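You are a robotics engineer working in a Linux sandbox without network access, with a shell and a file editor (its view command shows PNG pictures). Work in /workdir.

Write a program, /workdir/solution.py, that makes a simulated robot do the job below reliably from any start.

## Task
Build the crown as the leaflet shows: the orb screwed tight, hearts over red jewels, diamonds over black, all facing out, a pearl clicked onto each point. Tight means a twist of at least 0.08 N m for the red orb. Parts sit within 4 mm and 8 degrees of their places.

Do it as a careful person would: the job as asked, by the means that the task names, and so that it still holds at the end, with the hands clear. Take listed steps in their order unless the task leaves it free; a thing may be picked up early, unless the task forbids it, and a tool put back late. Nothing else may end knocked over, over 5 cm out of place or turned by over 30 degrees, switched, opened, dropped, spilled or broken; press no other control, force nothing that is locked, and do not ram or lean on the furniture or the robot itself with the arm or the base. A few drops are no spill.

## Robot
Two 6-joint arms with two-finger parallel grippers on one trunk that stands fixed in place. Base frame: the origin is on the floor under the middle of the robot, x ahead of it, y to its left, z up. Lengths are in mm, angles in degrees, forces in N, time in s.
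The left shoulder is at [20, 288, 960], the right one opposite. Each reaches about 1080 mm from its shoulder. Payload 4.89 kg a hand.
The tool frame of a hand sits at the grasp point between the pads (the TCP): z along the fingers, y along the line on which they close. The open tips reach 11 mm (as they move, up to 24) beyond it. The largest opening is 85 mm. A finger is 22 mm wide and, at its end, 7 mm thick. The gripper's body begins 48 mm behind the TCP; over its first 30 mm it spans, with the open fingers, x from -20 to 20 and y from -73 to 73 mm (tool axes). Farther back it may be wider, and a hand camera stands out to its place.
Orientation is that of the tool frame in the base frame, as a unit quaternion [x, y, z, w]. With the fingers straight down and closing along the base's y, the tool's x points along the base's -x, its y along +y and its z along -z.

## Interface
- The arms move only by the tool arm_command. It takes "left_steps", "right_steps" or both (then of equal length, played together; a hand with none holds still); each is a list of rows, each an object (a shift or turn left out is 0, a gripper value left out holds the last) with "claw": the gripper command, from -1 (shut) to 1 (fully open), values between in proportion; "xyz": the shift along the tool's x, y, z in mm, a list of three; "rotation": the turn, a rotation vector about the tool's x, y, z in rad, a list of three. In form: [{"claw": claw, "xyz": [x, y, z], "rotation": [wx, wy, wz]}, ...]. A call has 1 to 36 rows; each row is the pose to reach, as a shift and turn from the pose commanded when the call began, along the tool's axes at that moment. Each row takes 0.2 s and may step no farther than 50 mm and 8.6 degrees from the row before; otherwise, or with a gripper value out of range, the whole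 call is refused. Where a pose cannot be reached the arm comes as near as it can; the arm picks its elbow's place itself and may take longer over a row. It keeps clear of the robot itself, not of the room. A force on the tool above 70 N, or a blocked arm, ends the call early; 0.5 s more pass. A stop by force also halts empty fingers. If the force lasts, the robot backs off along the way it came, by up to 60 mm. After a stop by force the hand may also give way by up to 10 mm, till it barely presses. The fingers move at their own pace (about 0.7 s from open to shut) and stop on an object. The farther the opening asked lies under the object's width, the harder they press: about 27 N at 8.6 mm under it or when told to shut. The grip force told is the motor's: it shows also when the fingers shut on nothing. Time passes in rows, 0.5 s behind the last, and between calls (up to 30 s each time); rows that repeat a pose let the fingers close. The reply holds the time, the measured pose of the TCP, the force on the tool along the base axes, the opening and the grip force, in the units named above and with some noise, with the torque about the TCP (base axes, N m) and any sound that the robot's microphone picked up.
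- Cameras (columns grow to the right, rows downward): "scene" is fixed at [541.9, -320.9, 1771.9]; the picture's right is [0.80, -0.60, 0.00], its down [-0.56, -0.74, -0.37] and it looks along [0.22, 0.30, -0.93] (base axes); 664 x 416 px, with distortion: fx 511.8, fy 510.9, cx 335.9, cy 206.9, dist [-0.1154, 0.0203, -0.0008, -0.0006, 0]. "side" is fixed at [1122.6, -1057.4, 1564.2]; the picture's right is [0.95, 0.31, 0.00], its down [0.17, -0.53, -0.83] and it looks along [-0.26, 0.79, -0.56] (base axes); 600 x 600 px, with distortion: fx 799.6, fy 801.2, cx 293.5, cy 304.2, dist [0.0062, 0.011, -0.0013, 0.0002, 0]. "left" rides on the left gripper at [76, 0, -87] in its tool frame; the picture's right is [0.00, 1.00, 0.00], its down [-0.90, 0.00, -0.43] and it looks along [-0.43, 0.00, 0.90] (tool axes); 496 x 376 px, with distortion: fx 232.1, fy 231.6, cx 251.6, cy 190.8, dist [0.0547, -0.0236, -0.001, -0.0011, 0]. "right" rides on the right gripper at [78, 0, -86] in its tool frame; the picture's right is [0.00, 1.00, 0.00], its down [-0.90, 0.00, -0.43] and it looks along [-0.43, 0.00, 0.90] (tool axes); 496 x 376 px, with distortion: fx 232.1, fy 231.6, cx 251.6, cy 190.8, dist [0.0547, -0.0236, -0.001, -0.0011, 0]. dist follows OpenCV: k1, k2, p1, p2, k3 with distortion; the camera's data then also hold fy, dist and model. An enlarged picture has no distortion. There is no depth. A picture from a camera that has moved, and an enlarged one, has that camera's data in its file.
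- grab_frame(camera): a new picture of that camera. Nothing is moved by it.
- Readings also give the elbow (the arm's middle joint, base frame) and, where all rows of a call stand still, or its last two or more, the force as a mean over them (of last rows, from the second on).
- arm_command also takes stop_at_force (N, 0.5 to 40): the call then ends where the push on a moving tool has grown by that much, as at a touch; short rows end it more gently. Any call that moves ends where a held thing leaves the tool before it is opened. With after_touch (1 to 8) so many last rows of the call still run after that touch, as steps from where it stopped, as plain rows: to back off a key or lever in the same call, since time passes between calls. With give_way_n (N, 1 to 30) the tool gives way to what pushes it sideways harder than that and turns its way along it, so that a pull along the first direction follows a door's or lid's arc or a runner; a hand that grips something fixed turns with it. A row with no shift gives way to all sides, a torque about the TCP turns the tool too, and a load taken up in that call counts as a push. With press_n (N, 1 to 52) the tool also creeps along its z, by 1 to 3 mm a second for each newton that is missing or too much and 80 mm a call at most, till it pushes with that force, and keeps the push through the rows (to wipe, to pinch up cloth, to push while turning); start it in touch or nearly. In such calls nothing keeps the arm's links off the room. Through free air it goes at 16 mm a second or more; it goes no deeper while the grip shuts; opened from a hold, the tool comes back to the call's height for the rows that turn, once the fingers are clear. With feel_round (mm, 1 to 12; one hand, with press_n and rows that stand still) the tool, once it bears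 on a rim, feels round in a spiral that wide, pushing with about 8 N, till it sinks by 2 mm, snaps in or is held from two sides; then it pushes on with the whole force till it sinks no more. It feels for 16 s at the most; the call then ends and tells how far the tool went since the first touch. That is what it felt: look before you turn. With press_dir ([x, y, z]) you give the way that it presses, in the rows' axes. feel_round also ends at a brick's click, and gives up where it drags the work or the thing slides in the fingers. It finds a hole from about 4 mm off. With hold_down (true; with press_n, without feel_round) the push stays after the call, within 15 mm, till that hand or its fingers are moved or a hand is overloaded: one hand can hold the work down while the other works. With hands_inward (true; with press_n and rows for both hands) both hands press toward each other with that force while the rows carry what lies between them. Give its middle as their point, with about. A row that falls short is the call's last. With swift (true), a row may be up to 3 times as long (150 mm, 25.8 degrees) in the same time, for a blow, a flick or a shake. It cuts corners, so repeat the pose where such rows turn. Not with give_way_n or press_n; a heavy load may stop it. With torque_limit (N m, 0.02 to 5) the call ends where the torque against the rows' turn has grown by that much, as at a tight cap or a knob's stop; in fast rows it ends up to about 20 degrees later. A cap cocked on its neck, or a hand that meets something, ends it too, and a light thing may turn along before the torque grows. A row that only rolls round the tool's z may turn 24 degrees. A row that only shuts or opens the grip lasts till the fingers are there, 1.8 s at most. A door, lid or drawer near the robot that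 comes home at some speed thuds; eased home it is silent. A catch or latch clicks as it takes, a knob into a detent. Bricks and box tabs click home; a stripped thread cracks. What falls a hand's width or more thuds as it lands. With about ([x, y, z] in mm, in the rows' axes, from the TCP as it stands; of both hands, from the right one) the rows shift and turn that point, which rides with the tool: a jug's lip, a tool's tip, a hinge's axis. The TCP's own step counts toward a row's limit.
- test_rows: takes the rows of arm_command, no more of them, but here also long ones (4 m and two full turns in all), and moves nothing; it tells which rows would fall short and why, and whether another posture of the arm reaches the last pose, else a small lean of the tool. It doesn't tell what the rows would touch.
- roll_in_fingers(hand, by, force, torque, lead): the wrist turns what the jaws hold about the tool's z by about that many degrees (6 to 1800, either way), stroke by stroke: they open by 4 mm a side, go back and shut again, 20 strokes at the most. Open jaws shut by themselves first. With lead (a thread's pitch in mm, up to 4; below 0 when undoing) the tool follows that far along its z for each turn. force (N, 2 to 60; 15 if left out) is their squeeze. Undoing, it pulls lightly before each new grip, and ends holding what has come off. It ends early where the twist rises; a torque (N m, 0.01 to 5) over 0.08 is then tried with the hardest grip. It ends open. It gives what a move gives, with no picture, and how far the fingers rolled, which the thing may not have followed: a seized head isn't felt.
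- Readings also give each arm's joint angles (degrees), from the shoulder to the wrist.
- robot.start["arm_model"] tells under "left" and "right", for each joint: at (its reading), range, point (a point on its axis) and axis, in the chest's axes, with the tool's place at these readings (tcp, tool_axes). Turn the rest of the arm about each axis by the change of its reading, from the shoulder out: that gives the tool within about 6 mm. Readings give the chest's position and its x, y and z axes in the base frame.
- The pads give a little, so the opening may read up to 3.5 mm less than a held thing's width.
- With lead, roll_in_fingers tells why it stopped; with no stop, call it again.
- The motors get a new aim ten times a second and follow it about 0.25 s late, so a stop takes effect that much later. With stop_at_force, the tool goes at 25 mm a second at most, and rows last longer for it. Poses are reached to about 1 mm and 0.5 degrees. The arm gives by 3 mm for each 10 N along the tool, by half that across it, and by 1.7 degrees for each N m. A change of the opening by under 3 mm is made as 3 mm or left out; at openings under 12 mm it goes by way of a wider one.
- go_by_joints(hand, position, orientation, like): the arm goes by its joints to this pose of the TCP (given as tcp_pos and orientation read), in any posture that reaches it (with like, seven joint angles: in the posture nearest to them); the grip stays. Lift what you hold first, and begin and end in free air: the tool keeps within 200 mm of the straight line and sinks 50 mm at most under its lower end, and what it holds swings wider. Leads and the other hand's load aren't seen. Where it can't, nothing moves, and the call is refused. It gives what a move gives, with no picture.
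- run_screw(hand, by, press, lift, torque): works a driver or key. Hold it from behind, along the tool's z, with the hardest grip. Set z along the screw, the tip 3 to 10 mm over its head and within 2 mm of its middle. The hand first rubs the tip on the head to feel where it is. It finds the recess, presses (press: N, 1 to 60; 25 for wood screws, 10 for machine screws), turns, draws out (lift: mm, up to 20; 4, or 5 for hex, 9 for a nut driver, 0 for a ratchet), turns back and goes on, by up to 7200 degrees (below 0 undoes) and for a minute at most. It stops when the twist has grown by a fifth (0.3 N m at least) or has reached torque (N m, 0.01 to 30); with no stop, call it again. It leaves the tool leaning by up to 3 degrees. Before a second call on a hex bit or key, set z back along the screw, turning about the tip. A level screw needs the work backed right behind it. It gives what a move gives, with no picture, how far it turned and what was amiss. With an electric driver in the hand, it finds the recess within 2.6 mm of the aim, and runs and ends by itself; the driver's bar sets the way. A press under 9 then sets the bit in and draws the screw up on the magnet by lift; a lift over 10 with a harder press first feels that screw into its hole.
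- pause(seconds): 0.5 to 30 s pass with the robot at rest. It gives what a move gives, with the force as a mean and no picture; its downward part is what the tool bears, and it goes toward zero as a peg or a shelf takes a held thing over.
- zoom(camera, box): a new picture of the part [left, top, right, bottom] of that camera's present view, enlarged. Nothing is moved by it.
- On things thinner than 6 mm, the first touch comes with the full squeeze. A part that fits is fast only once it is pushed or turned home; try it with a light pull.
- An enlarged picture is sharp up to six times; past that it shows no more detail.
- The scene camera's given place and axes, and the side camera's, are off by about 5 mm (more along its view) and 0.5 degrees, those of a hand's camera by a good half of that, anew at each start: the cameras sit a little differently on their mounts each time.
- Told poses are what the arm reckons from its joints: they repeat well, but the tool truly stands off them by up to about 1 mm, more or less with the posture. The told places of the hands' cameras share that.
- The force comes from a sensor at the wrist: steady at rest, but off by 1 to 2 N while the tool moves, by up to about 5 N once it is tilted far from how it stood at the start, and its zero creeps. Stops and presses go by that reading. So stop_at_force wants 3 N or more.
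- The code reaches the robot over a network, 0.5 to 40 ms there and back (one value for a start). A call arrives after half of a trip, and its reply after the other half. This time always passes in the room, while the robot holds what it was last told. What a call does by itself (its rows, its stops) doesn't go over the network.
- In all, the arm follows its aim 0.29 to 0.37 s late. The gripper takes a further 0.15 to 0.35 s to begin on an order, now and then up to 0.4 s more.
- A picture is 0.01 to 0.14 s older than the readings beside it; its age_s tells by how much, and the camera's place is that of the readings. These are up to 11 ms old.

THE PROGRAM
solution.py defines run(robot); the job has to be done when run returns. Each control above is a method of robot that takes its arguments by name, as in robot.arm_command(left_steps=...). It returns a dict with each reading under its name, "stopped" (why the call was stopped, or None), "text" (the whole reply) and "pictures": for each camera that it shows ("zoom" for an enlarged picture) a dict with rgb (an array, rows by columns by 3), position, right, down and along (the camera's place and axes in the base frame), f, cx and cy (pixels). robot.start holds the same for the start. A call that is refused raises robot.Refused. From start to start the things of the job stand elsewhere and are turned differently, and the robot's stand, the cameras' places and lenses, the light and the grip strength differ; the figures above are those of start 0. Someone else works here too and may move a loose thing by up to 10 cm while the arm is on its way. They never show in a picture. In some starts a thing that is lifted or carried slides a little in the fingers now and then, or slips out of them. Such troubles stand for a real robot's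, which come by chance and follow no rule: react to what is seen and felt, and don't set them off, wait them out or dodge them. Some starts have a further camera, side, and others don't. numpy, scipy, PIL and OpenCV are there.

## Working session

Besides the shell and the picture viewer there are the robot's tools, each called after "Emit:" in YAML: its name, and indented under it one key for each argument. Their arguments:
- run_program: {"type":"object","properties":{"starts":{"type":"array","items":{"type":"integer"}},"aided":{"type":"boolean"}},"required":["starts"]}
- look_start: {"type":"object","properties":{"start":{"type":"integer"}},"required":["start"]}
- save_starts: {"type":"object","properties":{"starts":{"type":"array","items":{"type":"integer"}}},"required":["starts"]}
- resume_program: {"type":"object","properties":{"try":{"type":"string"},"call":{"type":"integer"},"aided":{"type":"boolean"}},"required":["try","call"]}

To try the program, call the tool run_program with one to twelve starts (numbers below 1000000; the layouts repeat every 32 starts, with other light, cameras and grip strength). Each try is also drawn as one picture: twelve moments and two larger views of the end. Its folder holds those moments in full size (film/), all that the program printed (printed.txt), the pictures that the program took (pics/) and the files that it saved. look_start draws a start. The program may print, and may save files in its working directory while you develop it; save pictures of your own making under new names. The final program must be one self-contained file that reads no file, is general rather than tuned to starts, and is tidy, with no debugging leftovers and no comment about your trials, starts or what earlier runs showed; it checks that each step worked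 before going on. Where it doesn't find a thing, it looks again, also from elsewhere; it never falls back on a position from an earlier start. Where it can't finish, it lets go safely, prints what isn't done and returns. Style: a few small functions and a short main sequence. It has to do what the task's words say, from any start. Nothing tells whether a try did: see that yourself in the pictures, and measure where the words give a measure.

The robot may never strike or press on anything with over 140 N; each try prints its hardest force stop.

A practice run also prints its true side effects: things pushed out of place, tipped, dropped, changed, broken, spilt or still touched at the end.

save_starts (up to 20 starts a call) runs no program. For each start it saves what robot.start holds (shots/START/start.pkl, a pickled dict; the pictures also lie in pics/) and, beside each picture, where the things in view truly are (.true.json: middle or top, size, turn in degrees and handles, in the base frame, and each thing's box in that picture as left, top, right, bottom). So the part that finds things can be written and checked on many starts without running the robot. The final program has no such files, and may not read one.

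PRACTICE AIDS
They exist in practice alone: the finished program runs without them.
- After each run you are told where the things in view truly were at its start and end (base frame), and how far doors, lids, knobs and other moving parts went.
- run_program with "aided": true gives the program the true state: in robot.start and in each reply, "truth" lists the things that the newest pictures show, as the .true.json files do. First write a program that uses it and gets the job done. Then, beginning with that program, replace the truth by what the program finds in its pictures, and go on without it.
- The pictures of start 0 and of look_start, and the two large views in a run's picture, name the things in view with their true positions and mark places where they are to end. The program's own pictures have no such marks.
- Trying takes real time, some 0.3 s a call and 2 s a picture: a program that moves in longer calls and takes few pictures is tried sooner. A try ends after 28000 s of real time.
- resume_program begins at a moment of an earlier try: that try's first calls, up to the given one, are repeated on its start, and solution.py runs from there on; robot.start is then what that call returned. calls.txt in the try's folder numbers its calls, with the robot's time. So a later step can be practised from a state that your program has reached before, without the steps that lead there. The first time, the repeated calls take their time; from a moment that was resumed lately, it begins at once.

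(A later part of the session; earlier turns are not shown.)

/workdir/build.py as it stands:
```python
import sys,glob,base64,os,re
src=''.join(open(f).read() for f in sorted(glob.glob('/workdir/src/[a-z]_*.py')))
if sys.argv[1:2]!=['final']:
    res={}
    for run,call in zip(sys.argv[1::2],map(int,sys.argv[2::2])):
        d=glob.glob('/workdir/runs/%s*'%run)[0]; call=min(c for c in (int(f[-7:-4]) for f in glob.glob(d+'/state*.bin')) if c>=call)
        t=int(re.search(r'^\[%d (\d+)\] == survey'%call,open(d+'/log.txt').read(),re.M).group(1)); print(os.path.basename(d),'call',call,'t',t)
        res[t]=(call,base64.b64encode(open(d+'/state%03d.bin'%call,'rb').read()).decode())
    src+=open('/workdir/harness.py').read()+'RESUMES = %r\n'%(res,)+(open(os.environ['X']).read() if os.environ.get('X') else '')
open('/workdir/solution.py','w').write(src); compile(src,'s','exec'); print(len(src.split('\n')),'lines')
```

```bash
cd /workdir && cat src/i_steps.py
```

```text
# ---------------------------------------------------------------- the steps

def check_hold(bench, hand):
    thing = hand.held
    if hand.width < 2:
        hand.held = None
        bench.forget(thing)
        raise Trouble(f"the {thing.kind} is not in the fingers")


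def take(bench, move):
    """Picks the thing up, unless a close look shows it standing otherwise than the move supposed."""
    hand, thing, expected, is_point = move.hand, move.thing, move.thing.pose, move.thing.kind in HEIGHT
    bench.go(hand, within_reach(hand.side, raised(expected @ move.grip @ BACK, 25 * is_point)), opening_for(thing))
    if not askew(thing):
        (find_point if is_point else find_ball)(hand, thing)
    if norm(place(thing.pose) - place(expected)) > 12 or lean(inv(expected) @ thing.pose) > 10:
        return False
    tool = thing.pose @ move.grip if is_point else shift(*(place(thing.pose) - place(expected))) @ expected @ move.grip
    if fallen(thing):
        hand.move(raised(tool, 12))
        hand.move(raised(tool, -3), step=3, stop_at_force=5)
        blocked, tool = hand.pose[2, 3] > tool[2, 3] + 5.5, hand.pose
    else:
        hand.move(tool @ BACK)
        blocked = hand.move(tool, step=8, stop_at_force=8)
    if blocked:
        hand.move(tool @ BACK)
        raise Trouble(f"the fingers meet something on their way to the {thing.kind}")
    hand.grip(0)
    hand.held, thing.parent, thing.local = thing, hand, inv(tool if is_point else hand.pose) @ thing.pose
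    check_hold(bench, hand)
    hand.move(raised(tool, 35), step=12)
    if is_point:
        hand.move(within_reach(hand.side, raised(tool, 70)), step=20)
    check_hold(bench, hand)
    return True


def release(hand, parent):
    thing, hand.held = hand.held, None
    thing.attach(parent)
    hand.grip(max(OPENING[thing.kind], hand.width + 7))
    hand.move(hand.aim @ BACK, step=15)


def open_spots(bench, near):
    """Some open places on the table, those first that suit both arms and lie near the given place."""
    return sorted(bench.open_places, key=lambda spot: max(norm(spot - shoulder(side)) for side in (1, -1))
                  + 0.3 * norm(spot - near))[:40:5]


def lay_down(bench, hand, tool):
    """Lowers the held thing toward this pose of the tool till it touches, and lets go."""
    bench.go(hand, raised(tool, 25))
    check_hold(bench, hand)
    hand.move(raised(tool, -1.5), step=4, stop_at_force=4)
    release(hand, None)


def put_aside(bench, hand):
    """Lays the held thing on an open place, whichever way up it is; a point aslant, so that it does not stay on edge."""
    tool = pointing(0, 0) @ spin([25 * hand.side * (hand.held.kind in HEIGHT), 0, 0])
    load = carry(tool @ hand.held.local, CLOUDS[hand.held.kind])
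    tool = shift(*-load.mean(0)[:2], max(-load[:, 2].min(), -TABLE - headroom(tool, hand.width + 7))) @ tool
    for spot in open_spots(bench, place(hand.pose)):
        if rating(hand, shift(*spot) @ raised(tool, 6), OPENING[hand.held.kind], bench.obstacles()) > 0:
            return lay_down(bench, hand, shift(*spot) @ tool)
    raise Trouble(f"there is no room to put the {hand.held.kind} down")


def rests(kind):
    """The ways to leave a part on the table that make it easier to pick up, the best first."""
    if kind in HEIGHT:
        return [[shift(z=3) @ flat(heading) @ shift(z=-30) for heading in headings]
                for headings in ((180, 160, 200), (135, 225), (90, 270), (45, 315, 0))]
    tipped = [[shift(z=RADIUS[kind]) @ yaw(turn) @ pitch(tilt) @ yaw(roll) for turn in turns for roll in (0, -15, 15)]
              for tilt, turns in zip(LEANS[kind], ((150, 180, 210), range(0, 360, 45)))]
    return [[shift(z=FOOT[kind]) @ yaw(turn) for turn in range(0, 360, 20)]] + tipped


def rearrange(bench, thing):
    """Moves a loose part to an open place, turned as well as the hand can manage; tells whether there was a way."""
    perched = askew(thing) and thing.pose[2, 3] > TABLE + RADIUS.get(thing.kind, -99) + 3
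    for poses, spot in itertools.product([] if perched else rests(thing.kind), open_spots(bench, place(thing.pose))):
        if move := best_move(bench, [thing], [Thing(thing.kind, shift(*spot) @ pose) for pose in poses]):
            if move.hand.held or take(bench, move):
                lay_down(bench, move.hand, move.seat.pose @ inv(thing.local))
            return True
    move = best_move(bench, [thing], [thing])
    if move and (move.hand.held or take(bench, move)):
        put_aside(bench, move.hand)
    return move is not None


def drag(bench, point):
    """Draws a point that no fingers can get round toward open space, under the shut fingertips; tells whether it could."""
    cloud, middle, options = bench.obstacles(point), carry(point.pose, [2, 0, 15]), []
    others, body = cKDTree(cloud), point.cloud()[::3]
    slide = max((45 * yaw(heading)[:3, 0] for heading in range(0, 360, 15)),
                key=lambda slide: sum(np.minimum(others.query(body + part * slide)[0], 25).mean() for part in (0.2, 0.5, 1)))
    for hand, heading, tilt in itertools.product(bench.hands, range(0, 360, 30), (0, 20, -20)):
        tool = shift(*middle) @ pointing(heading, tilt) @ shift(z=-fingertip(0))
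        room = min(rating(hand, shift(*(part * slide)) @ raised(tool, 4), 0, cloud) for part in (0, 0.5, 1))
        options.append((room - abs(tilt) / 100, hand, tool))
    room, hand, tool = max(options, key=lambda option: option[0])
    if room > 0:
        bench.go(hand, within_reach(hand.side, raised(tool, 50)), 0)
        hand.move(raised(tool, 12))
        hand.move(raised(tool, -8), step=3, stop_at_force=4)
        hand.move(shift(*slide) @ raised(hand.pose, -1.5), step=5, stop_at_force=12)
        point.pose = shift(*slide) @ point.pose
        hand.move(within_reach(hand.side, raised(hand.pose, 50)))
    return room > 0


def grip_orb(bench, turns, slide=(0, 0, 0)):
    """Puts open fingers round the mounted orb, for the first of these turns that a hand can make in one stroke."""
    orb = bench.mounted("orb")[0]
    for turn in turns:
        if hold := orb_grip(bench, turn, slide):
            hand, grip = hold
            bench.go(hand, shift(*place(orb.pose)) @ grip @ BACK, 42)
            find_band(hand, bench.band, bench.mounted("orb", *HEIGHT), 3)
            hand.move(shift(*place(orb.pose)) @ grip, step=12)
            return turn, hand, hand.aim, place(orb.pose)
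    raise Trouble("the orb cannot be reached for turning")


def move_crown(bench, turns, slide=(0, 0, 0)):
    """Moves the crown over the table by its orb; it is only ever turned the way that tightens the orb."""
    band, (turn, hand, tool, middle) = bench.band, grip_orb(bench, turns, slide)
    hand.grip(0)
    band.seen = False
    hand.follow(arc(tool, middle, turn, slide))
    band.pose, band.spot = shift(*slide) @ band.pose @ yaw(-turn), band.spot + slide
    hand.grip(42)
    hand.move(hand.aim @ BACK)
    bench.inspect_band()


def value_with(bench, band_pose, parts, seats):
    """The value that the best move would have if the band stood at this pose."""
    start, bench.band.pose = bench.band.pose, band_pose
    move = best_move(bench, parts, seats)
    bench.band.pose = start
    return move.value if move else -np.inf


def turn_crown(bench, parts, seats, least):
    """Turns the crown till a move of one of the parts has at least this value; tells whether there was such a turn."""
    values = {}
    for turn in range(15, 360, 15) if bench.tight and parts else ():
        if (value := value_with(bench, bench.band.pose @ yaw(-turn), parts, seats)) > least:
            values[turn] = value - turn / 300
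        elif values:
            break
    if values:
        move_crown(bench, range(max(values, key=values.get), 0, -15))
    return bool(values)


def make_room(bench, parts):
    """Slides the crown a little away from a part that it hems in; tells whether that was of use."""
    band, options = bench.band, []
    others = bench.obstacles(*[thing for thing in bench.things if thing.rides_on(band)])
    for heading in range(0, 360, 30) if bench.tight else ():
        goal = bench.home + 42 * yaw(heading)[:3, 0]
        if norm(others[:, :2] - goal[:2], axis=1).min() > 95:
            slide = goal - place(band.pose)
            options += [(value_with(bench, shift(*slide) @ band.pose @ yaw(-turn), [part], [part]), turn, slide)
                        for part in parts for turn in (0, 30, 60)]
    value, turn, slide = max(options, key=lambda option: option[0], default=(-np.inf, 0, 0))
    if value > -np.inf:
        move_crown(bench, [turn], slide)
    return value > -np.inf


def screw_orb(bench):
    """Turns the orb down, pressing the band onto the table meanwhile, till it resists well over 0.08 N m."""
    turn, hand, tool, middle = grip_orb(bench, (300, 240, 180, 130, 90, 60))
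    bench.band.seen, stiff = False, False
    for _ in range(2000 // turn):
        hand.grip(0)
        if abs(hand.width - 29) > 3:
            bench.forget(*bench.mounted("orb"))
            hand.grip(42)
            break
        if stiff:
            idle = hand.torque[2]
            for angle in range(4, 50, 4):
                hand.follow([raised(arc(tool, middle, angle)[-1], -5)] * 2)
                bench.tight = hand.torque[2] - idle > 0.2
                if bench.tight:
                    break
            stiff = False
        else:
            stiff = hand.follow([raised(pose, -3) for pose in arc(tool, middle, turn)], torque_limit=0.2)
        hand.grip(42)
        if bench.tight:
            break
        hand.move(tool)
    hand.move(raised(hand.aim, 5) @ BACK, step=15)
    if not bench.tight:
        raise Trouble("the orb does not get tight")


def line_up(bench, hand, seat):
    """Holds the part over its seat, by what the hand's camera shows of both; returns the tool's pose at the seat.

    Returns None if part or seat is so far from where it was thought to be that the move must be planned anew.
    """
    thing = hand.held
    planned, aside = seat.pose @ inv(thing.local), shift(25 if thing.kind in HEIGHT and not hangs(thing) else 0)
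    bench.go(hand, within_reach(hand.side, raised(seat.pose @ aside @ inv(thing.local), ENTRY[thing.kind] + 14)))
    check_hold(bench, hand)
    find_held(hand)
    if thing.kind == "pearl":
        find_pin(hand, seat.parent)
    else:
        find_band(hand, bench.band, bench.mounted("orb", *HEIGHT) + [thing], 2)
    tool = seat.pose @ inv(thing.local)
    if differs(tool, planned, 7, 6):
        return None
    hand.move(raised(tool, ENTRY[thing.kind] + 4), step=20)
    return tool


def probe(hand, tool, seat):
    """Dabs a hanging point at and round its slot, too lightly to swing it; returns the tool's pose where the tab went in."""
    for x, y in ((0, 0), (2, 0), (-2, 0), (0, 2), (0, -2), (4, 0), (-4, 0)):
        aim = shift(*(seat.pose[:3, :2] @ (x, y))) @ tool
        hand.move(raised(aim, TAB + 4), step=6)
        if not hand.move(raised(aim, TAB - 6), step=2, stop_at_force=4):
            return aim
    return None


def lower(hand, tool, seat):
    """Lowers the held part into or onto its seat, feeling for the way where it stalls; tells whether it is home."""
    thing, hand.clicked = hand.held, False
    stalled = tool[2, 3] + {"orb": 7, "pearl": 3}.get(thing.kind, 4)
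    if hangs(thing) and (tool := probe(hand, tool, seat)) is None:
        return False
    hand.move(raised(tool, -2), step=3, stop_at_force=12)
    if hand.pose[2, 3] > stalled and not hangs(thing):
        hand.feel(9)
    home = hand.pose[2, 3] < stalled and hand.width > 2
    if thing.kind == "pearl":
        return hand.clicked or home and click(hand, shift(*(place(hand.pose) - place(tool))[:2]) @ tool)
    return home


def click(hand, tool):
    """Pushes a pearl down on its pin till it clicks, unless it is driven sideways or slides up the pads."""
    idle = hand.force
    for depth in range(7, 29, 3):
        if hand.clicked or norm((hand.force - idle) * [3, 3, 1]) > 30 or hand.pose[2, 3] < tool[2, 3] - 11:
            break
        hand.follow([raised(tool, -depth)] * 2)
    hand.move(raised(hand.pose, 1), step=6)
    return hand.clicked


def put_on(bench, hand, seat):
    """Brings the held part home and lets go of it; tells whether that has worked."""
    thing, tool, had_fallen = hand.held, line_up(bench, hand, seat), hangs(hand.held)
    if tool is None:
        return False
    if not lower(hand, tool, seat):
        check_hold(bench, hand)
        hand.move(raised(hand.pose, tool[2, 3] - hand.pose[2, 3] + ENTRY[thing.kind] + 18), step=8)
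        if thing.kind == "pearl":
            put_aside(bench, hand)
        return False
    release(hand, seat.parent)
    thing.pose = seat.pose
    if thing.kind in HEIGHT:
        picture = find_point(hand, thing, 0.36)
        if had_fallen and shows_back(picture, thing.pose):
            thing.pose = thing.pose @ yaw(180)
    return True


def add_part(bench, parts, choosy):
    """Puts one of the parts on the crown, or does what has to come before that; tells whether there was a way."""
    for _ in range(8):
        parts, seats = bench.held() or parts, free_seats(bench, parts[0].kind)
        ready = [part for part in parts if part.parent or part.kind in HEIGHT or lean(part.pose) < 20]
        move = best_move(bench, ready, seats)
        poor = move is None or choosy and move.value < -0.35
        if poor and turn_crown(bench, ready, seats, move.value + 0.3 if move else -9):
            return True
        if move is None:
            loose = [part for part in parts if part.parent is None]
            return (any(rearrange(bench, part) for part in bench.held() or loose)
                    or any(drag(bench, part) for part in loose if fallen(part)) or make_room(bench, loose))
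        if not move.hand.held:
            take(bench, move)
        elif put_on(bench, move.hand, move.seat):
            return True
    return False


def jobs_left(bench):
    """What remains to be done, in the leaflet's order."""
    missing = {kind: [kind] * (count - len(bench.mounted(kind))) for kind, count in KIT.items()}
    return missing["orb"] + ["screw"] * (not bench.tight) + missing["heart"] + missing["diamond"] + missing["pearl"]


def do_next_step(bench, tries):
    bench.survey()
    job = jobs_left(bench)[0]
    for thing in bench.held():
        if thing.kind != job or tries % 4 == 3:
            return put_aside(bench, thing.parent)
    if tries < 4 and not bench.held() and (ball := awkward_ball(bench)) and rearrange(bench, ball):
        return
    if job == "screw":
        return screw_orb(bench)
    if not bench.spare(job):
        bench.search(job)
    astray = [part for part in bench.spare(job) if job in HEIGHT and part.parent in (None, bench.band)]
    if not any(add_part(bench, parts, choosy=tries < 2) for parts in (astray, bench.spare(job)) if parts):
        raise Trouble(f"no {job} can be brought to the crown")


def clear_away(bench):
    """Puts down whatever a hand still holds, and takes the arms back."""
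    for hand in bench.hands:
        with contextlib.suppress(Trouble, bench.robot.Refused):
            if hand.held:
                put_aside(bench, hand)
            hand.park(bench.obstacles())


def run(robot):
    bench, tries, fewest = Bench(robot), 0, np.inf
    while (jobs := jobs_left(bench)) and tries < 12:
        tries, fewest = (0, len(jobs)) if len(jobs) < fewest else (tries + 1, fewest)
        try:
            do_next_step(bench, tries)
        except (Trouble, robot.Refused) as trouble:
            print("Trouble:", trouble)
            bench.recover()
    clear_away(bench)
    print("Not done: " + ", ".join(jobs) if jobs else "The crown is built.")
```

```bash
cd /workdir && export OMP_NUM_THREADS=1 && python3 build.py final && python3 unused.py; grep -n "open(\|pickle\|truth\|harness\|RESUMES" solution.py; cp solution.py solution_040.py; rm -rf src_040; cp -r src src_040
```

```text
1679 lines
unused def run
unused def __init__
unused def __init__
unused def __init__
unused def __init__
unused def __init__
cloth 4; gold 19; gleam 2; wood 3; red 5; glossy red 2; white 3; pale 2; pad 2; 
long lines []
longest [(18, 'settle'), (19, 'spot_things'), (20, 'outline'), (21, 'likely_slides'), (25, 'match_colour'), (26, 'screw_orb'), (26, 'take'), (28, 'find_ball')]
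```

Emit:
run_program:
  starts: [1060,1061,1062,1063,1064,1065,1066,1067,1068,1069,1070,1071]

```text
start 1060: the program ran to its end; ended at 1018 s after 414 calls; force stops 0; side effects: none; picture: runs/040_start1060/film.png
truly, at the start (base frame, mm): crown band middle [857.0, -76.0, 776.0], turned 2.0 degrees; tall heart point middle [762.0, 167.0, 799.0], turned -94.0 degrees; short diamond point middle [798.0, -240.0, 788.0], turned -90.0 degrees; tall heart point middle [902.0, 158.0, 799.0], turned -94.0 degrees; short diamond point middle [832.0, 162.0, 788.0], turned -94.0 degrees; tall heart point middle [938.0, -240.0, 799.0], turned -90.0 degrees; short diamond point middle [868.0, -240.0, 788.0], turned -90.0 degrees; pearl middle [717.0, 248.0, 750.0], turned -135.0 degrees; pearl middle [984.0, -358.0, 750.0], turned -122.0 degrees; pearl middle [936.0, 233.0, 750.0], turned 16.0 degrees; pearl middle [968.0, -436.0, 750.0], turned 148.0 degrees; pearl middle [1073.0, 242.0, 750.0], turned -150.0 degrees; pearl middle [864.0, -338.0, 750.0], turned 110.0 degrees; red orb middle [778.0, -417.0, 754.0], turned -20.0 degrees; slotted block middle [832.0, 162.0, 753.0], turned -94.0 degrees
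truly, at the end (base frame, mm): crown band middle [860.0, -76.0, 776.0], turned 143.0 degrees; tall heart point middle [889.0, -147.0, 818.0], turned 23.0 degrees; short diamond point middle [830.0, -6.0, 807.0], turned -157.0 degrees; tall heart point middle [906.0, -15.0, 818.0], turned 143.0 degrees; short diamond point middle [936.0, -86.0, 807.0], turned 83.0 degrees; tall heart point middle [784.0, -67.0, 818.0], turned -97.0 degrees; short diamond point middle [814.0, -137.0, 807.0], turned -37.0 degrees; pearl middle [830.0, -6.0, 852.0], turned -162.0 degrees; pearl middle [936.0, -86.0, 852.0], turned -109.0 degrees; pearl middle [784.0, -67.0, 874.0], turned -12.0 degrees; pearl middle [889.0, -147.0, 874.0], turned -177.0 degrees; pearl middle [906.0, -15.0, 874.0], turned -177.0 degrees; pearl middle [814.0, -137.0, 852.0], turned 122.0 degrees; red orb middle [860.0, -76.0, 823.0], turned -88.0 degrees
The crown is built.

start 1061: the program ran to its end; ended at 1068 s after 423 calls; force stops 0; side effects: none; picture: runs/040_start1061/film.png
truly, at the start (base frame, mm): crown band middle [769.0, -62.0, 776.0], turned -33.0 degrees; tall heart point middle [599.0, 19.0, 799.0], turned -33.0 degrees; short diamond point middle [881.0, -228.0, 788.0], turned -44.0 degrees; tall heart point middle [675.0, 136.0, 799.0], turned -33.0 degrees; short diamond point middle [637.0, 77.0, 788.0], turned -33.0 degrees; tall heart point middle [979.0, -128.0, 799.0], turned -44.0 degrees; short diamond point middle [930.0, -178.0, 788.0], turned -44.0 degrees; pearl middle [372.0, 47.0, 750.0], turned 140.0 degrees; pearl middle [547.0, -215.0, 750.0], turned 135.0 degrees; pearl middle [546.0, 127.0, 750.0], turned 69.0 degrees; pearl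 middle [803.0, -238.0, 750.0], turned -26.0 degrees; pearl middle [468.0, -22.0, 750.0], turned 170.0 degrees; pearl middle [1068.0, -322.0, 750.0], turned 30.0 degrees; red orb middle [558.0, -94.0, 754.0], turned 175.0 degrees; slotted block middle [637.0, 77.0, 753.0], turned -33.0 degrees; leaflet middle [920.0, 178.0, 873.0], turned -47.0 degrees
truly, at the end (base frame, mm): crown band middle [770.0, -62.0, 776.0], turned -68.0 degrees; tall heart point middle [781.0, 13.0, 818.0], turned 172.0 degrees; short diamond point middle [841.0, -34.0, 807.0], turned 112.0 degrees; tall heart point middle [830.0, -110.0, 818.0], turned 52.0 degrees; short diamond point middle [709.0, -15.0, 807.0], turned -128.0 degrees; tall heart point middle [699.0, -91.0, 818.0], turned -68.0 degrees; short diamond point middle [759.0, -138.0, 807.0], turned -8.0 degrees; pearl middle [709.0, -15.0, 852.0], turned 140.0 degrees; pearl middle [699.0, -91.0, 874.0], turned 136.0 degrees; pearl middle [781.0, 13.0, 874.0], turned 50.0 degrees; pearl middle [830.0, -110.0, 874.0], turned -4.0 degrees; pearl middle [759.0, -138.0, 852.0], turned 153.0 degrees; pearl middle [841.0, -34.0, 852.0], turned 55.0 degrees; red orb middle [770.0, -62.0, 823.0], turned 162.0 degrees
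Trouble: the right hand was stopped: stopped in row 16 (right hand): the held thing left the tool; the commanded pose is now the measured one
The crown is built.

start 1062: the program ran to its end; ended at 1009 s after 399 calls; force stops 0; side effects: none; picture: runs/040_start1062/film.png
truly, at the start (base frame, mm): crown band middle [868.0, 30.0, 776.0], turned -98.0 degrees; tall heart point middle [770.0, 204.0, 799.0], turned -95.0 degrees; short diamond point middle [788.0, -194.0, 788.0], turned -91.0 degrees; tall heart point middle [910.0, 193.0, 799.0], turned -95.0 degrees; short diamond point middle [840.0, 199.0, 788.0], turned -95.0 degrees; tall heart point middle [928.0, -198.0, 799.0], turned -91.0 degrees; short diamond point middle [858.0, -196.0, 788.0], turned -91.0 degrees; pearl middle [1025.0, 267.0, 750.0], turned -91.0 degrees; pearl middle [719.0, -177.0, 750.0], turned -179.0 degrees; pearl middle [673.0, 215.0, 750.0], turned 137.0 degrees; pearl middle [776.0, -384.0, 750.0], turned 8.0 degrees; pearl middle [718.0, 17.0, 750.0], turned 178.0 degrees; pearl middle [699.0, -102.0, 750.0], turned 116.0 degrees; red orb middle [875.0, -105.0, 754.0], turned 0.0 degrees; slotted block middle [858.0, -196.0, 753.0], turned -91.0 degrees; rib section middle [688.0, -521.0, 754.0], turned -82.0 degrees
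truly, at the end (base frame, mm): crown band middle [869.0, 28.0, 776.0], turned -8.0 degrees; tall heart point middle [858.0, -47.0, 818.0], turned -8.0 degrees; short diamond point middle [880.0, 104.0, 807.0], turned 172.0 degrees; tall heart point middle [940.0, 57.0, 818.0], turned 112.0 degrees; short diamond point middle [797.0, 0.0, 807.0], turned -68.0 degrees; tall heart point middle [809.0, 75.0, 818.0], turned -128.0 degrees; short diamond point middle [929.0, -19.0, 807.0], turned 52.0 degrees; pearl middle [940.0, 57.0, 874.0], turned -109.0 degrees; pearl middle [797.0, 0.0, 852.0], turned -158.0 degrees; pearl middle [809.0, 75.0, 874.0], turned 118.0 degrees; pearl middle [858.0, -47.0, 874.0], turned 48.0 degrees; pearl middle [880.0, 104.0, 852.0], turned 179.0 degrees; pearl middle [929.0, -19.0, 852.0], turned 138.0 degrees; red orb middle [869.0, 28.0, 823.0], turned -74.0 degrees
The crown is built.

start 1063: the program ran to its end; ended at 1661 s after 637 calls; force stops 0; side effects: none; picture: runs/040_start1063/film.png
truly, at the start (base frame, mm): crown band middle [783.0, -73.0, 776.0], turned 71.0 degrees; tall heart point middle [760.0, 98.0, 799.0], turned -91.0 degrees; short diamond point middle [743.0, -296.0, 788.0], turned -85.0 degrees; tall heart point middle [900.0, 96.0, 799.0], turned -91.0 degrees; short diamond point middle [830.0, 97.0, 788.0], turned -91.0 degrees; tall heart point middle [882.0, -283.0, 799.0], turned -85.0 degrees; short diamond point middle [812.0, -289.0, 788.0], turned -85.0 degrees; pearl middle [1009.0, 206.0, 750.0], turned 105.0 degrees; pearl middle [959.0, -320.0, 750.0], turned 122.0 degrees; pearl middle [894.0, 256.0, 750.0], turned -69.0 degrees; pearl middle [1008.0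, -23.0, 750.0], turned 177.0 degrees; pearl middle [718.0, 200.0, 750.0], turned 138.0 degrees; pearl middle [877.0, -397.0, 750.0], turned -14.0 degrees; red orb middle [664.0, 206.0, 754.0], turned 29.0 degrees; slotted block middle [830.0, 97.0, 753.0], turned -91.0 degrees; slotted block middle [812.0, -289.0, 753.0], turned -85.0 degrees
truly, at the end (base frame, mm): crown band middle [779.0, -80.0, 776.0], turned -133.0 degrees; tall heart point middle [762.0, -155.0, 818.0], turned -13.0 degrees; short diamond point middle [796.0, -6.0, 807.0], turned 167.0 degrees; tall heart point middle [723.0, -28.0, 818.0], turned -133.0 degrees; short diamond point middle [835.0, -132.0, 807.0], turned 47.0 degrees; tall heart point middle [852.0, -57.0, 818.0], turned 107.0 degrees; short diamond point middle [706.0, -103.0, 807.0], turned -73.0 degrees; pearl middle [762.0, -155.0, 874.0], turned -78.0 degrees; pearl middle [723.0, -28.0, 874.0], turned -22.0 degrees; pearl middle [796.0, -6.0, 852.0], turned -51.0 degrees; pearl middle [852.0, -57.0, 874.0], turned -178.0 degrees; pearl middle [835.0, -132.0, 852.0], turned -24.0 degrees; pearl middle [706.0, -103.0, 852.0], turned 168.0 degrees; red orb middle [779.0, -80.0, 823.0], turned -62.0 degrees
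Trouble: the right hand was stopped: stopped in row 13 (right hand): the held thing left the tool; the commanded pose is now the measured one
Trouble: the left hand was stopped: stopped in row 8 (left hand): the held thing left the tool; the commanded pose is now the measured one
Trouble: the left hand was stopped: stopped in row 1 (left hand): the held thing left the tool; the commanded pose is now the measured one
Trouble: the left hand was stopped: stopped in row 9 (left hand): the held thing left the tool; the commanded pose is now the measured one
Trouble: the diamond is not where it was expected
The crown is built.

start 1064: the program ran to its end; ended at 954 s after 389 calls; force stops 0; side effects: none; picture: runs/040_start1064/film.png
truly, at the start (base frame, mm): crown band middle [819.0, 54.0, 776.0], turned -7.0 degrees; tall heart point middle [743.0, 275.0, 799.0], turned -100.0 degrees; short diamond point middle [756.0, -132.0, 788.0], turned -91.0 degrees; tall heart point middle [881.0, 250.0, 799.0], turned -100.0 degrees; short diamond point middle [812.0, 262.0, 788.0], turned -100.0 degrees; tall heart point middle [896.0, -135.0, 799.0], turned -91.0 degrees; short diamond point middle [826.0, -134.0, 788.0], turned -91.0 degrees; pearl middle [653.0, 112.0, 750.0], turned -68.0 degrees; pearl middle [634.0, -56.0, 750.0], turned -165.0 degrees; pearl middle [716.0, 357.0, 750.0], turned -89.0 degrees; pearl middle [986.0, -106.0, 750.0], turned -127.0 degrees; pearl middle [911.0, 445.0, 750.0], turned 147.0 degrees; pearl middle [816.0, -270.0, 750.0], turned 34.0 degrees; red orb middle [641.0, 4.0, 754.0], turned -146.0 degrees; slotted block middle [812.0, 262.0, 753.0], turned -100.0 degrees
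truly, at the end (base frame, mm): crown band middle [822.0, 52.0, 776.0], turned -116.0 degrees; tall heart point middle [885.0, 95.0, 818.0], turned 124.0 degrees; short diamond point middle [816.0, 129.0, 807.0], turned -176.0 degrees; tall heart point middle [828.0, -24.0, 818.0], turned 4.0 degrees; short diamond point middle [758.0, 9.0, 807.0], turned -56.0 degrees; tall heart point middle [753.0, 85.0, 818.0], turned -116.0 degrees; short diamond point middle [891.0, 19.0, 807.0], turned 64.0 degrees; pearl middle [753.0, 85.0, 874.0], turned -73.0 degrees; pearl middle [758.0, 9.0, 852.0], turned -152.0 degrees; pearl middle [816.0, 129.0, 852.0], turned -116.0 degrees; pearl middle [891.0, 19.0, 852.0], turned -112.0 degrees; pearl middle [885.0, 95.0, 874.0], turned 123.0 degrees; pearl middle [828.0, -24.0, 874.0], turned 69.0 degrees; red orb middle [822.0, 52.0, 823.0], turned 135.0 degrees
Trouble: the orb is not where it was expected
The crown is built.

start 1065: the program ran to its end; ended at 1106 s after 434 calls; force stops 0; side effects: none; picture: runs/040_start1065/film.png
truly, at the start (base frame, mm): crown band middle [913.0, 133.0, 776.0], turned 175.0 degrees; tall heart point middle [783.0, 297.0, 799.0], turned -90.0 degrees; short diamond point middle [776.0, -114.0, 788.0], turned -84.0 degrees; tall heart point middle [923.0, 297.0, 799.0], turned -90.0 degrees; short diamond point middle [853.0, 297.0, 788.0], turned -90.0 degrees; tall heart point middle [915.0, -98.0, 799.0], turned -84.0 degrees; short diamond point middle [845.0, -106.0, 788.0], turned -84.0 degrees; pearl middle [787.0, 201.0, 750.0], turned 159.0 degrees; pearl middle [884.0, -19.0, 750.0], turned 25.0 degrees; pearl middle [840.0, 393.0, 750.0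], turned -135.0 degrees; pearl middle [676.0, -157.0, 750.0], turned -68.0 degrees; pearl middle [772.0, 437.0, 750.0], turned -69.0 degrees; pearl middle [974.0, -225.0, 750.0], turned -137.0 degrees; red orb middle [718.0, 113.0, 754.0], turned -89.0 degrees; slotted block middle [853.0, 297.0, 753.0], turned -90.0 degrees
truly, at the end (base frame, mm): crown band middle [916.0, 136.0, 776.0], turned -97.0 degrees; tall heart point middle [947.0, 66.0, 818.0], turned 23.0 degrees; short diamond point middle [885.0, 207.0, 807.0], turned -157.0 degrees; tall heart point middle [961.0, 198.0, 818.0], turned 143.0 degrees; short diamond point middle [992.0, 127.0, 807.0], turned 83.0 degrees; tall heart point middle [840.0, 145.0, 818.0], turned -97.0 degrees; short diamond point middle [870.0, 75.0, 807.0], turned -37.0 degrees; pearl middle [885.0, 207.0, 852.0], turned 89.0 degrees; pearl middle [870.0, 75.0, 852.0], turned 5.0 degrees; pearl middle [992.0, 127.0, 852.0], turned 139.0 degrees; pearl middle [840.0, 145.0, 874.0], turned -94.0 degrees; pearl middle [961.0, 198.0, 874.0], turned -154.0 degrees; pearl middle [947.0, 66.0, 874.0], turned -104.0 degrees; red orb middle [916.0, 136.0, 823.0], turned -105.0 degrees
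The crown is built.

start 1066: the program ran to its end; ended at 889 s after 368 calls; force stops 0; side effects: none; picture: runs/040_start1066/film.png
truly, at the start (base frame, mm): crown band middle [793.0, 13.0, 776.0], turned 96.0 degrees; tall heart point middle [750.0, 196.0, 799.0], turned -89.0 degrees; short diamond point middle [766.0, -153.0, 788.0], turned -90.0 degrees; tall heart point middle [890.0, 198.0, 799.0], turned -89.0 degrees; short diamond point middle [820.0, 197.0, 788.0], turned -89.0 degrees; tall heart point middle [906.0, -153.0, 799.0], turned -90.0 degrees; short diamond point middle [836.0, -153.0, 788.0], turned -90.0 degrees; pearl middle [642.0, 327.0, 750.0], turned 112.0 degrees; pearl middle [790.0, -252.0, 750.0], turned 142.0 degrees; pearl middle [842.0, 383.0, 750.0], turned 79.0 degrees; pearl middle [995.0, -110.0, 750.0], turned 8.0 degrees; pearl middle [861.0, 288.0, 750.0], turned 38.0 degrees; pearl middle [930.0, -225.0, 750.0], turned 127.0 degrees; red orb middle [693.0, -236.0, 754.0], turned 164.0 degrees; slotted block middle [820.0, 197.0, 753.0], turned -89.0 degrees; slotted block middle [836.0, -153.0, 753.0], turned -90.0 degrees
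truly, at the end (base frame, mm): crown band middle [797.0, 12.0, 776.0], turned 43.0 degrees; tall heart point middle [849.0, -44.0, 818.0], turned 43.0 degrees; short diamond point middle [872.0, 29.0, 807.0], turned 103.0 degrees; tall heart point middle [819.0, 85.0, 818.0], turned 163.0 degrees; short diamond point middle [745.0, 68.0, 807.0], turned -137.0 degrees; tall heart point middle [722.0, -5.0, 818.0], turned -77.0 degrees; short diamond point middle [774.0, -62.0, 807.0], turned -17.0 degrees; pearl middle [745.0, 68.0, 852.0], turned 105.0 degrees; pearl middle [774.0, -62.0, 852.0], turned 154.0 degrees; pearl middle [819.0, 85.0, 874.0], turned 52.0 degrees; pearl middle [722.0, -5.0, 874.0], turned 22.0 degrees; pearl middle [872.0, 29.0, 852.0], turned 11.0 degrees; pearl middle [849.0, -44.0, 874.0], turned -139.0 degrees; red orb middle [797.0, 12.0, 823.0], turned 156.0 degrees
The crown is built.

start 1067: the program ran to its end; ended at 864 s after 350 calls; force stops 0; side effects: none; picture: runs/040_start1067/film.png
truly, at the start (base frame, mm): crown band middle [778.0, -95.0, 776.0], turned 41.0 degrees; tall heart point middle [582.0, -9.0, 799.0], turned -32.0 degrees; short diamond point middle [752.0, -371.0, 788.0], turned -56.0 degrees; tall heart point middle [656.0, 110.0, 799.0], turned -32.0 degrees; short diamond point middle [619.0, 51.0, 788.0], turned -32.0 degrees; tall heart point middle [867.0, -292.0, 799.0], turned -56.0 degrees; short diamond point middle [809.0, -332.0, 788.0], turned -56.0 degrees; pearl middle [610.0, -179.0, 750.0], turned -41.0 degrees; pearl middle [971.0, -446.0, 750.0], turned -153.0 degrees; pearl middle [622.0, 212.0, 750.0], turned -101.0 degrees; pearl middle [1052.0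, -355.0, 750.0], turned -123.0 degrees; pearl middle [676.0, -177.0, 750.0], turned 67.0 degrees; pearl middle [979.0, -94.0, 750.0], turned 94.0 degrees; red orb middle [527.0, -100.0, 754.0], turned 178.0 degrees; slotted block middle [809.0, -332.0, 753.0], turned -56.0 degrees; slotted block middle [619.0, 51.0, 753.0], turned -32.0 degrees
truly, at the end (base frame, mm): crown band middle [780.0, -95.0, 776.0], turned 33.0 degrees; tall heart point middle [703.0, -99.0, 818.0], turned -87.0 degrees; short diamond point middle [744.0, -164.0, 807.0], turned -27.0 degrees; tall heart point middle [815.0, -27.0, 818.0], turned 153.0 degrees; short diamond point middle [738.0, -31.0, 807.0], turned -147.0 degrees; tall heart point middle [821.0, -160.0, 818.0], turned 33.0 degrees; short diamond point middle [856.0, -92.0, 807.0], turned 93.0 degrees; pearl middle [744.0, -164.0, 852.0], turned -38.0 degrees; pearl middle [821.0, -160.0, 874.0], turned -130.0 degrees; pearl middle [738.0, -31.0, 852.0], turned -119.0 degrees; pearl middle [856.0, -92.0, 852.0], turned -101.0 degrees; pearl middle [703.0, -99.0, 874.0], turned 70.0 degrees; pearl middle [815.0, -27.0, 874.0], turned 58.0 degrees; red orb middle [780.0, -95.0, 823.0], turned -136.0 degrees
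The crown is built.

start 1068: the program ran to its end; ended at 902 s after 364 calls; force stops 0; side effects: none; picture: runs/040_start1068/film.png
truly, at the start (base frame, mm): crown band middle [763.0, 83.0, 776.0], turned -3.0 degrees; tall heart point middle [712.0, 276.0, 799.0], turned -99.0 degrees; short diamond point middle [758.0, -102.0, 788.0], turned -94.0 degrees; tall heart point middle [850.0, 255.0, 799.0], turned -99.0 degrees; short diamond point middle [781.0, 266.0, 788.0], turned -99.0 degrees; tall heart point middle [897.0, -111.0, 799.0], turned -94.0 degrees; short diamond point middle [827.0, -106.0, 788.0], turned -94.0 degrees; pearl middle [755.0, 429.0, 750.0], turned -76.0 degrees; pearl middle [905.0, -200.0, 750.0], turned -44.0 degrees; pearl middle [956.0, 179.0, 750.0], turned 65.0 degrees; pearl middle [853.0, -336.0, 750.0], turned 84.0 degrees; pearl middle [679.0, 394.0, 750.0], turned -19.0 degrees; pearl middle [841.0, -206.0, 750.0], turned -67.0 degrees; red orb middle [932.0, 88.0, 754.0], turned 19.0 degrees; rib section middle [688.0, -421.0, 754.0], turned -82.0 degrees; slotted block middle [827.0, -106.0, 753.0], turned -94.0 degrees
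truly, at the end (base frame, mm): crown band middle [765.0, 83.0, 776.0], turned -39.0 degrees; tall heart point middle [737.0, 154.0, 818.0], turned -159.0 degrees; short diamond point middle [689.0, 95.0, 807.0], turned -99.0 degrees; tall heart point middle [840.0, 71.0, 818.0], turned 81.0 degrees; short diamond point middle [792.0, 11.0, 807.0], turned 21.0 degrees; tall heart point middle [716.0, 23.0, 818.0], turned -39.0 degrees; short diamond point middle [813.0, 142.0, 807.0], turned 141.0 degrees; pearl middle [813.0, 142.0, 852.0], turned -105.0 degrees; pearl middle [840.0, 71.0, 874.0], turned -12.0 degrees; pearl middle [689.0, 95.0, 852.0], turned 55.0 degrees; pearl middle [792.0, 11.0, 852.0], turned 114.0 degrees; pearl middle [737.0, 154.0, 874.0], turned -45.0 degrees; pearl middle [716.0, 23.0, 874.0], turned -54.0 degrees; red orb middle [765.0, 83.0, 823.0], turned 130.0 degrees
The crown is built.

start 1069: the program ran to its end; ended at 1019 s after 404 calls; force stops 0; side effects: none; picture: runs/040_start1069/film.png
truly, at the start (base frame, mm): crown band middle [865.0, 13.0, 776.0], turned -78.0 degrees; tall heart point middle [770.0, 181.0, 799.0], turned -75.0 degrees; short diamond point middle [683.0, -220.0, 788.0], turned -72.0 degrees; tall heart point middle [905.0, 218.0, 799.0], turned -75.0 degrees; short diamond point middle [837.0, 200.0, 788.0], turned -75.0 degrees; tall heart point middle [816.0, -177.0, 799.0], turned -72.0 degrees; short diamond point middle [749.0, -198.0, 788.0], turned -72.0 degrees; pearl middle [631.0, 200.0, 750.0], turned 5.0 degrees; pearl middle [622.0, -77.0, 750.0], turned 87.0 degrees; pearl middle [749.0, 365.0, 750.0], turned -9.0 degrees; pearl middle [945.0,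 -160.0, 750.0], turned -64.0 degrees; pearl middle [719.0, -20.0, 750.0], turned 84.0 degrees; pearl middle [798.0, -304.0, 750.0], turned -90.0 degrees; red orb middle [638.0, 20.0, 754.0], turned 113.0 degrees; slotted block middle [749.0, -198.0, 753.0], turned -72.0 degrees; rib section middle [688.0, -521.0, 754.0], turned -82.0 degrees
truly, at the end (base frame, mm): crown band middle [866.0, 11.0, 776.0], turned -121.0 degrees; tall heart point middle [800.0, 50.0, 818.0], turned -121.0 degrees; short diamond point middle [799.0, -26.0, 807.0], turned -61.0 degrees; tall heart point middle [865.0, -65.0, 818.0], turned -1.0 degrees; short diamond point middle [866.0, 88.0, 807.0], turned 179.0 degrees; tall heart point middle [933.0, 49.0, 818.0], turned 119.0 degrees; short diamond point middle [931.0, -28.0, 807.0], turned 59.0 degrees; pearl middle [800.0, 50.0, 874.0], turned -3.0 degrees; pearl middle [799.0, -26.0, 852.0], turned 98.0 degrees; pearl middle [866.0, 88.0, 852.0], turned -40.0 degrees; pearl middle [932.0, 49.0, 874.0], turned -33.0 degrees; pearl middle [931.0, -28.0, 852.0], turned 76.0 degrees; pearl middle [865.0, -65.0, 874.0], turned -61.0 degrees; red orb middle [866.0, 11.0, 823.0], turned 150.0 degrees
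The crown is built.

start 1070: the program ran to its end; ended at 1011 s after 390 calls; force stops 0; side effects: none; picture: runs/040_start1070/film.png
truly, at the start (base frame, mm): crown band middle [850.0, -140.0, 776.0], turned 88.0 degrees; tall heart point middle [856.0, 164.0, 799.0], turned -118.0 degrees; short diamond point middle [758.0, -299.0, 788.0], turned -97.0 degrees; tall heart point middle [979.0, 98.0, 799.0], turned -118.0 degrees; short diamond point middle [917.0, 131.0, 788.0], turned -118.0 degrees; tall heart point middle [897.0, -316.0, 799.0], turned -97.0 degrees; short diamond point middle [828.0, -308.0, 788.0], turned -97.0 degrees; pearl middle [883.0, -11.0, 750.0], turned 29.0 degrees; pearl middle [969.0, -302.0, 750.0], turned 121.0 degrees; pearl middle [855.0, 274.0, 750.0], turned 179.0 degrees; pearl middle [1003.0, -188.0, 750.0], turned -90.0 degrees; pearl middle [685.0, 76.0, 750.0], turned -114.0 degrees; pearl middle [640.0, -140.0, 750.0], turned -98.0 degrees; red orb middle [734.0, 133.0, 754.0], turned 6.0 degrees; slotted block middle [828.0, -308.0, 753.0], turned -97.0 degrees; rib section middle [688.0, -621.0, 754.0], turned -82.0 degrees
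truly, at the end (base frame, mm): crown band middle [851.0, -142.0, 776.0], turned 171.0 degrees; tall heart point middle [779.0, -169.0, 818.0], turned -69.0 degrees; short diamond point middle [838.0, -217.0, 807.0], turned -9.0 degrees; tall heart point middle [910.0, -190.0, 818.0], turned 51.0 degrees; short diamond point middle [792.0, -93.0, 807.0], turned -129.0 degrees; tall heart point middle [863.0, -66.0, 818.0], turned 171.0 degrees; short diamond point middle [922.0, -115.0, 807.0], turned 111.0 degrees; pearl middle [922.0, -115.0, 852.0], turned 71.0 degrees; pearl middle [838.0, -217.0, 852.0], turned 120.0 degrees; pearl middle [863.0, -66.0, 874.0], turned 140.0 degrees; pearl middle [910.0, -190.0, 874.0], turned -149.0 degrees; pearl middle [792.0, -93.0, 852.0], turned -134.0 degrees; pearl middle [779.0, -169.0, 874.0], turned -98.0 degrees; red orb middle [851.0, -142.0, 823.0], turned -121.0 degrees
The crown is built.

start 1071: the program ran to its end; ended at 1042 s after 419 calls; force stops 0; side effects: none; picture: runs/040_start1071/film.png
truly, at the start (base frame, mm): crown band middle [898.0, -64.0, 776.0], turned -86.0 degrees; tall heart point middle [827.0, 157.0, 799.0], turned -65.0 degrees; short diamond point middle [785.0, -268.0, 788.0], turned -101.0 degrees; tall heart point middle [954.0, 216.0, 799.0], turned -65.0 degrees; short diamond point middle [891.0, 186.0, 788.0], turned -65.0 degrees; tall heart point middle [922.0, -295.0, 799.0], turned -101.0 degrees; short diamond point middle [854.0, -281.0, 788.0], turned -101.0 degrees; pearl middle [773.0, -144.0, 750.0], turned 159.0 degrees; pearl middle [662.0, -354.0, 750.0], turned -170.0 degrees; pearl middle [772.0, 46.0, 750.0], turned -36.0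 degrees; pearl middle [728.0, -21.0, 750.0], turned -63.0 degrees; pearl middle [688.0, 135.0, 750.0], turned 75.0 degrees; pearl middle [680.0, -68.0, 750.0], turned -91.0 degrees; red orb middle [851.0, -398.0, 754.0], turned -122.0 degrees; slotted block middle [854.0, -281.0, 753.0], turned -101.0 degrees; rib section middle [688.0, -571.0, 754.0], turned -82.0 degrees
truly, at the end (base frame, mm): crown band middle [900.0, -62.0, 776.0], turned 54.0 degrees; tall heart point middle [962.0, -107.0, 818.0], turned 54.0 degrees; short diamond point middle [970.0, -32.0, 807.0], turned 114.0 degrees; tall heart point middle [908.0, 14.0, 818.0], turned 174.0 degrees; short diamond point middle [891.0, -138.0, 807.0], turned -6.0 degrees; tall heart point middle [830.0, -93.0, 818.0], turned -66.0 degrees; short diamond point middle [838.0, -17.0, 807.0], turned -126.0 degrees; pearl middle [962.0, -107.0, 874.0], turned 163.0 degrees; pearl middle [830.0, -93.0, 874.0], turned -143.0 degrees; pearl middle [970.0, -32.0, 852.0], turned -12.0 degrees; pearl middle [908.0, 14.0, 874.0], turned -58.0 degrees; pearl middle [838.0, -17.0, 852.0], turned 57.0 degrees; pearl middle [891.0, -138.0, 852.0], turned -85.0 degrees; red orb middle [900.0, -62.0, 823.0], turned -18.0 degrees
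The crown is built.
```

View /workdir/runs/040_start1063/film.png

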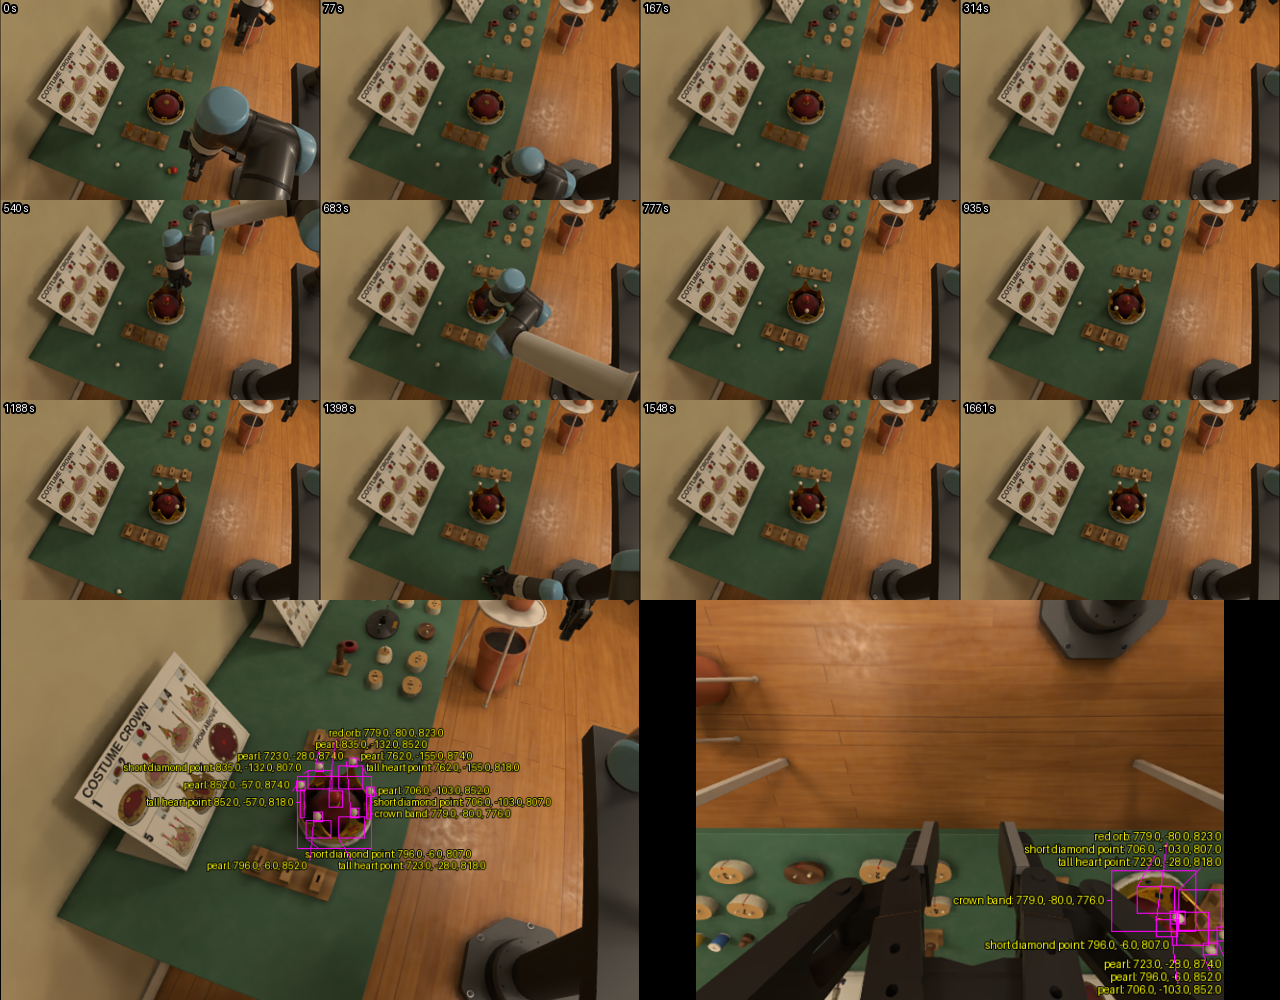

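```bash
cd /workdir && ls runs/040_start1063 runs/040_start1063/film; head -c 1500 runs/040_start1063/calls.txt; for d in runs/040_*; do echo $d $(cat $d/printed.txt | tail -1); done; ls start0/pics
```

```text
runs/040_start1063:
calls.txt
film
film.png
pics
printed.txt
solution.py

runs/040_start1063/film:
00_0s.png
01_77s.png
02_167s.png
03_314s.png
04_540s.png
05_683s.png
06_777s.png
07_935s.png
08_1188s.png
09_1398s.png
10_1548s.png
11_1661s.png
1 4.0 s arm_command
2 7.5 s arm_command
3 7.5 s grab_frame
4 9.9 s zoom
5 13.7 s zoom
6 22.3 s arm_command
7 23.8 s arm_command
8 23.9 s zoom
9 34.4 s arm_command
10 35.9 s arm_command
11 36.0 s grab_frame
12 42.4 s grab_frame
13 49.6 s arm_command
14 50.9 s arm_command
15 51.0 s zoom
16 57.3 s arm_command
17 58.6 s arm_command
18 63.5 s arm_command
19 63.6 s zoom
20 71.7 s arm_command
21 77.2 s arm_command
22 77.2 s zoom
23 84.4 s arm_command
24 88.7 s arm_command
25 88.7 s zoom
26 91.5 s arm_command
27 94.5 s arm_command
28 96.7 s arm_command
29 98.6 s arm_command
30 104.0 s arm_command
31 108.8 s arm_command
32 113.0 s arm_command
33 115.8 s arm_command
34 117.1 s arm_command
35 119.0 s arm_command
36 123.8 s arm_command
37 123.8 s grab_frame
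38 132.3 s arm_command
39 132.4 s zoom
40 135.1 s arm_command
41 138.0 s arm_command
42 139.5 s arm_command
43 141.4 s arm_command
44 146.6 s arm_command
45 149.5 s arm_command
46 149.5 s zoom
47 150.4 s zoom
48 152.9 s arm_command
49 155.6 s arm_command
50 157.5 s arm_command
51 159.4 s arm_command
52 164.3 s arm_command
53 166.7 s arm_command
54 166.7 s grab_frame
55 175.1 s arm_command
56 177.7 s arm_command
57 177.7 s zoom
58 181.0 s arm_command
59 182.5 s arm_command
60 187.4 s arm_command
61 191.7 s arm_command
62 193.2 s arm_command
63 198.1 s arm_command
64 203.0 s arm_command
65 207.1 s arm_command
66 209.1 s arm_command
67 214.0 s arm_command
68 218.3 s arm_command
69 219.8 s arm_command
70 224.7 s arm_command
71 229.6 s armruns/040_start1060 The crown is built.
runs/040_start1061 The crown is built.
runs/040_start1062 The crown is built.
runs/040_start1063 The crown is built.
runs/040_start1064 The crown is built.
runs/040_start1065 The crown is built.
runs/040_start1066 The crown is built.
runs/040_start1067 The crown is built.
runs/040_start1068 The crown is built.
runs/040_start1069 The crown is built.
runs/040_start1070 The crown is built.
runs/040_start1071 The crown is built.
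000_left.json
000_left.png
000_right.json
000_right.png
000_scene.json
000_scene.png
000_side.json
000_side.png
```

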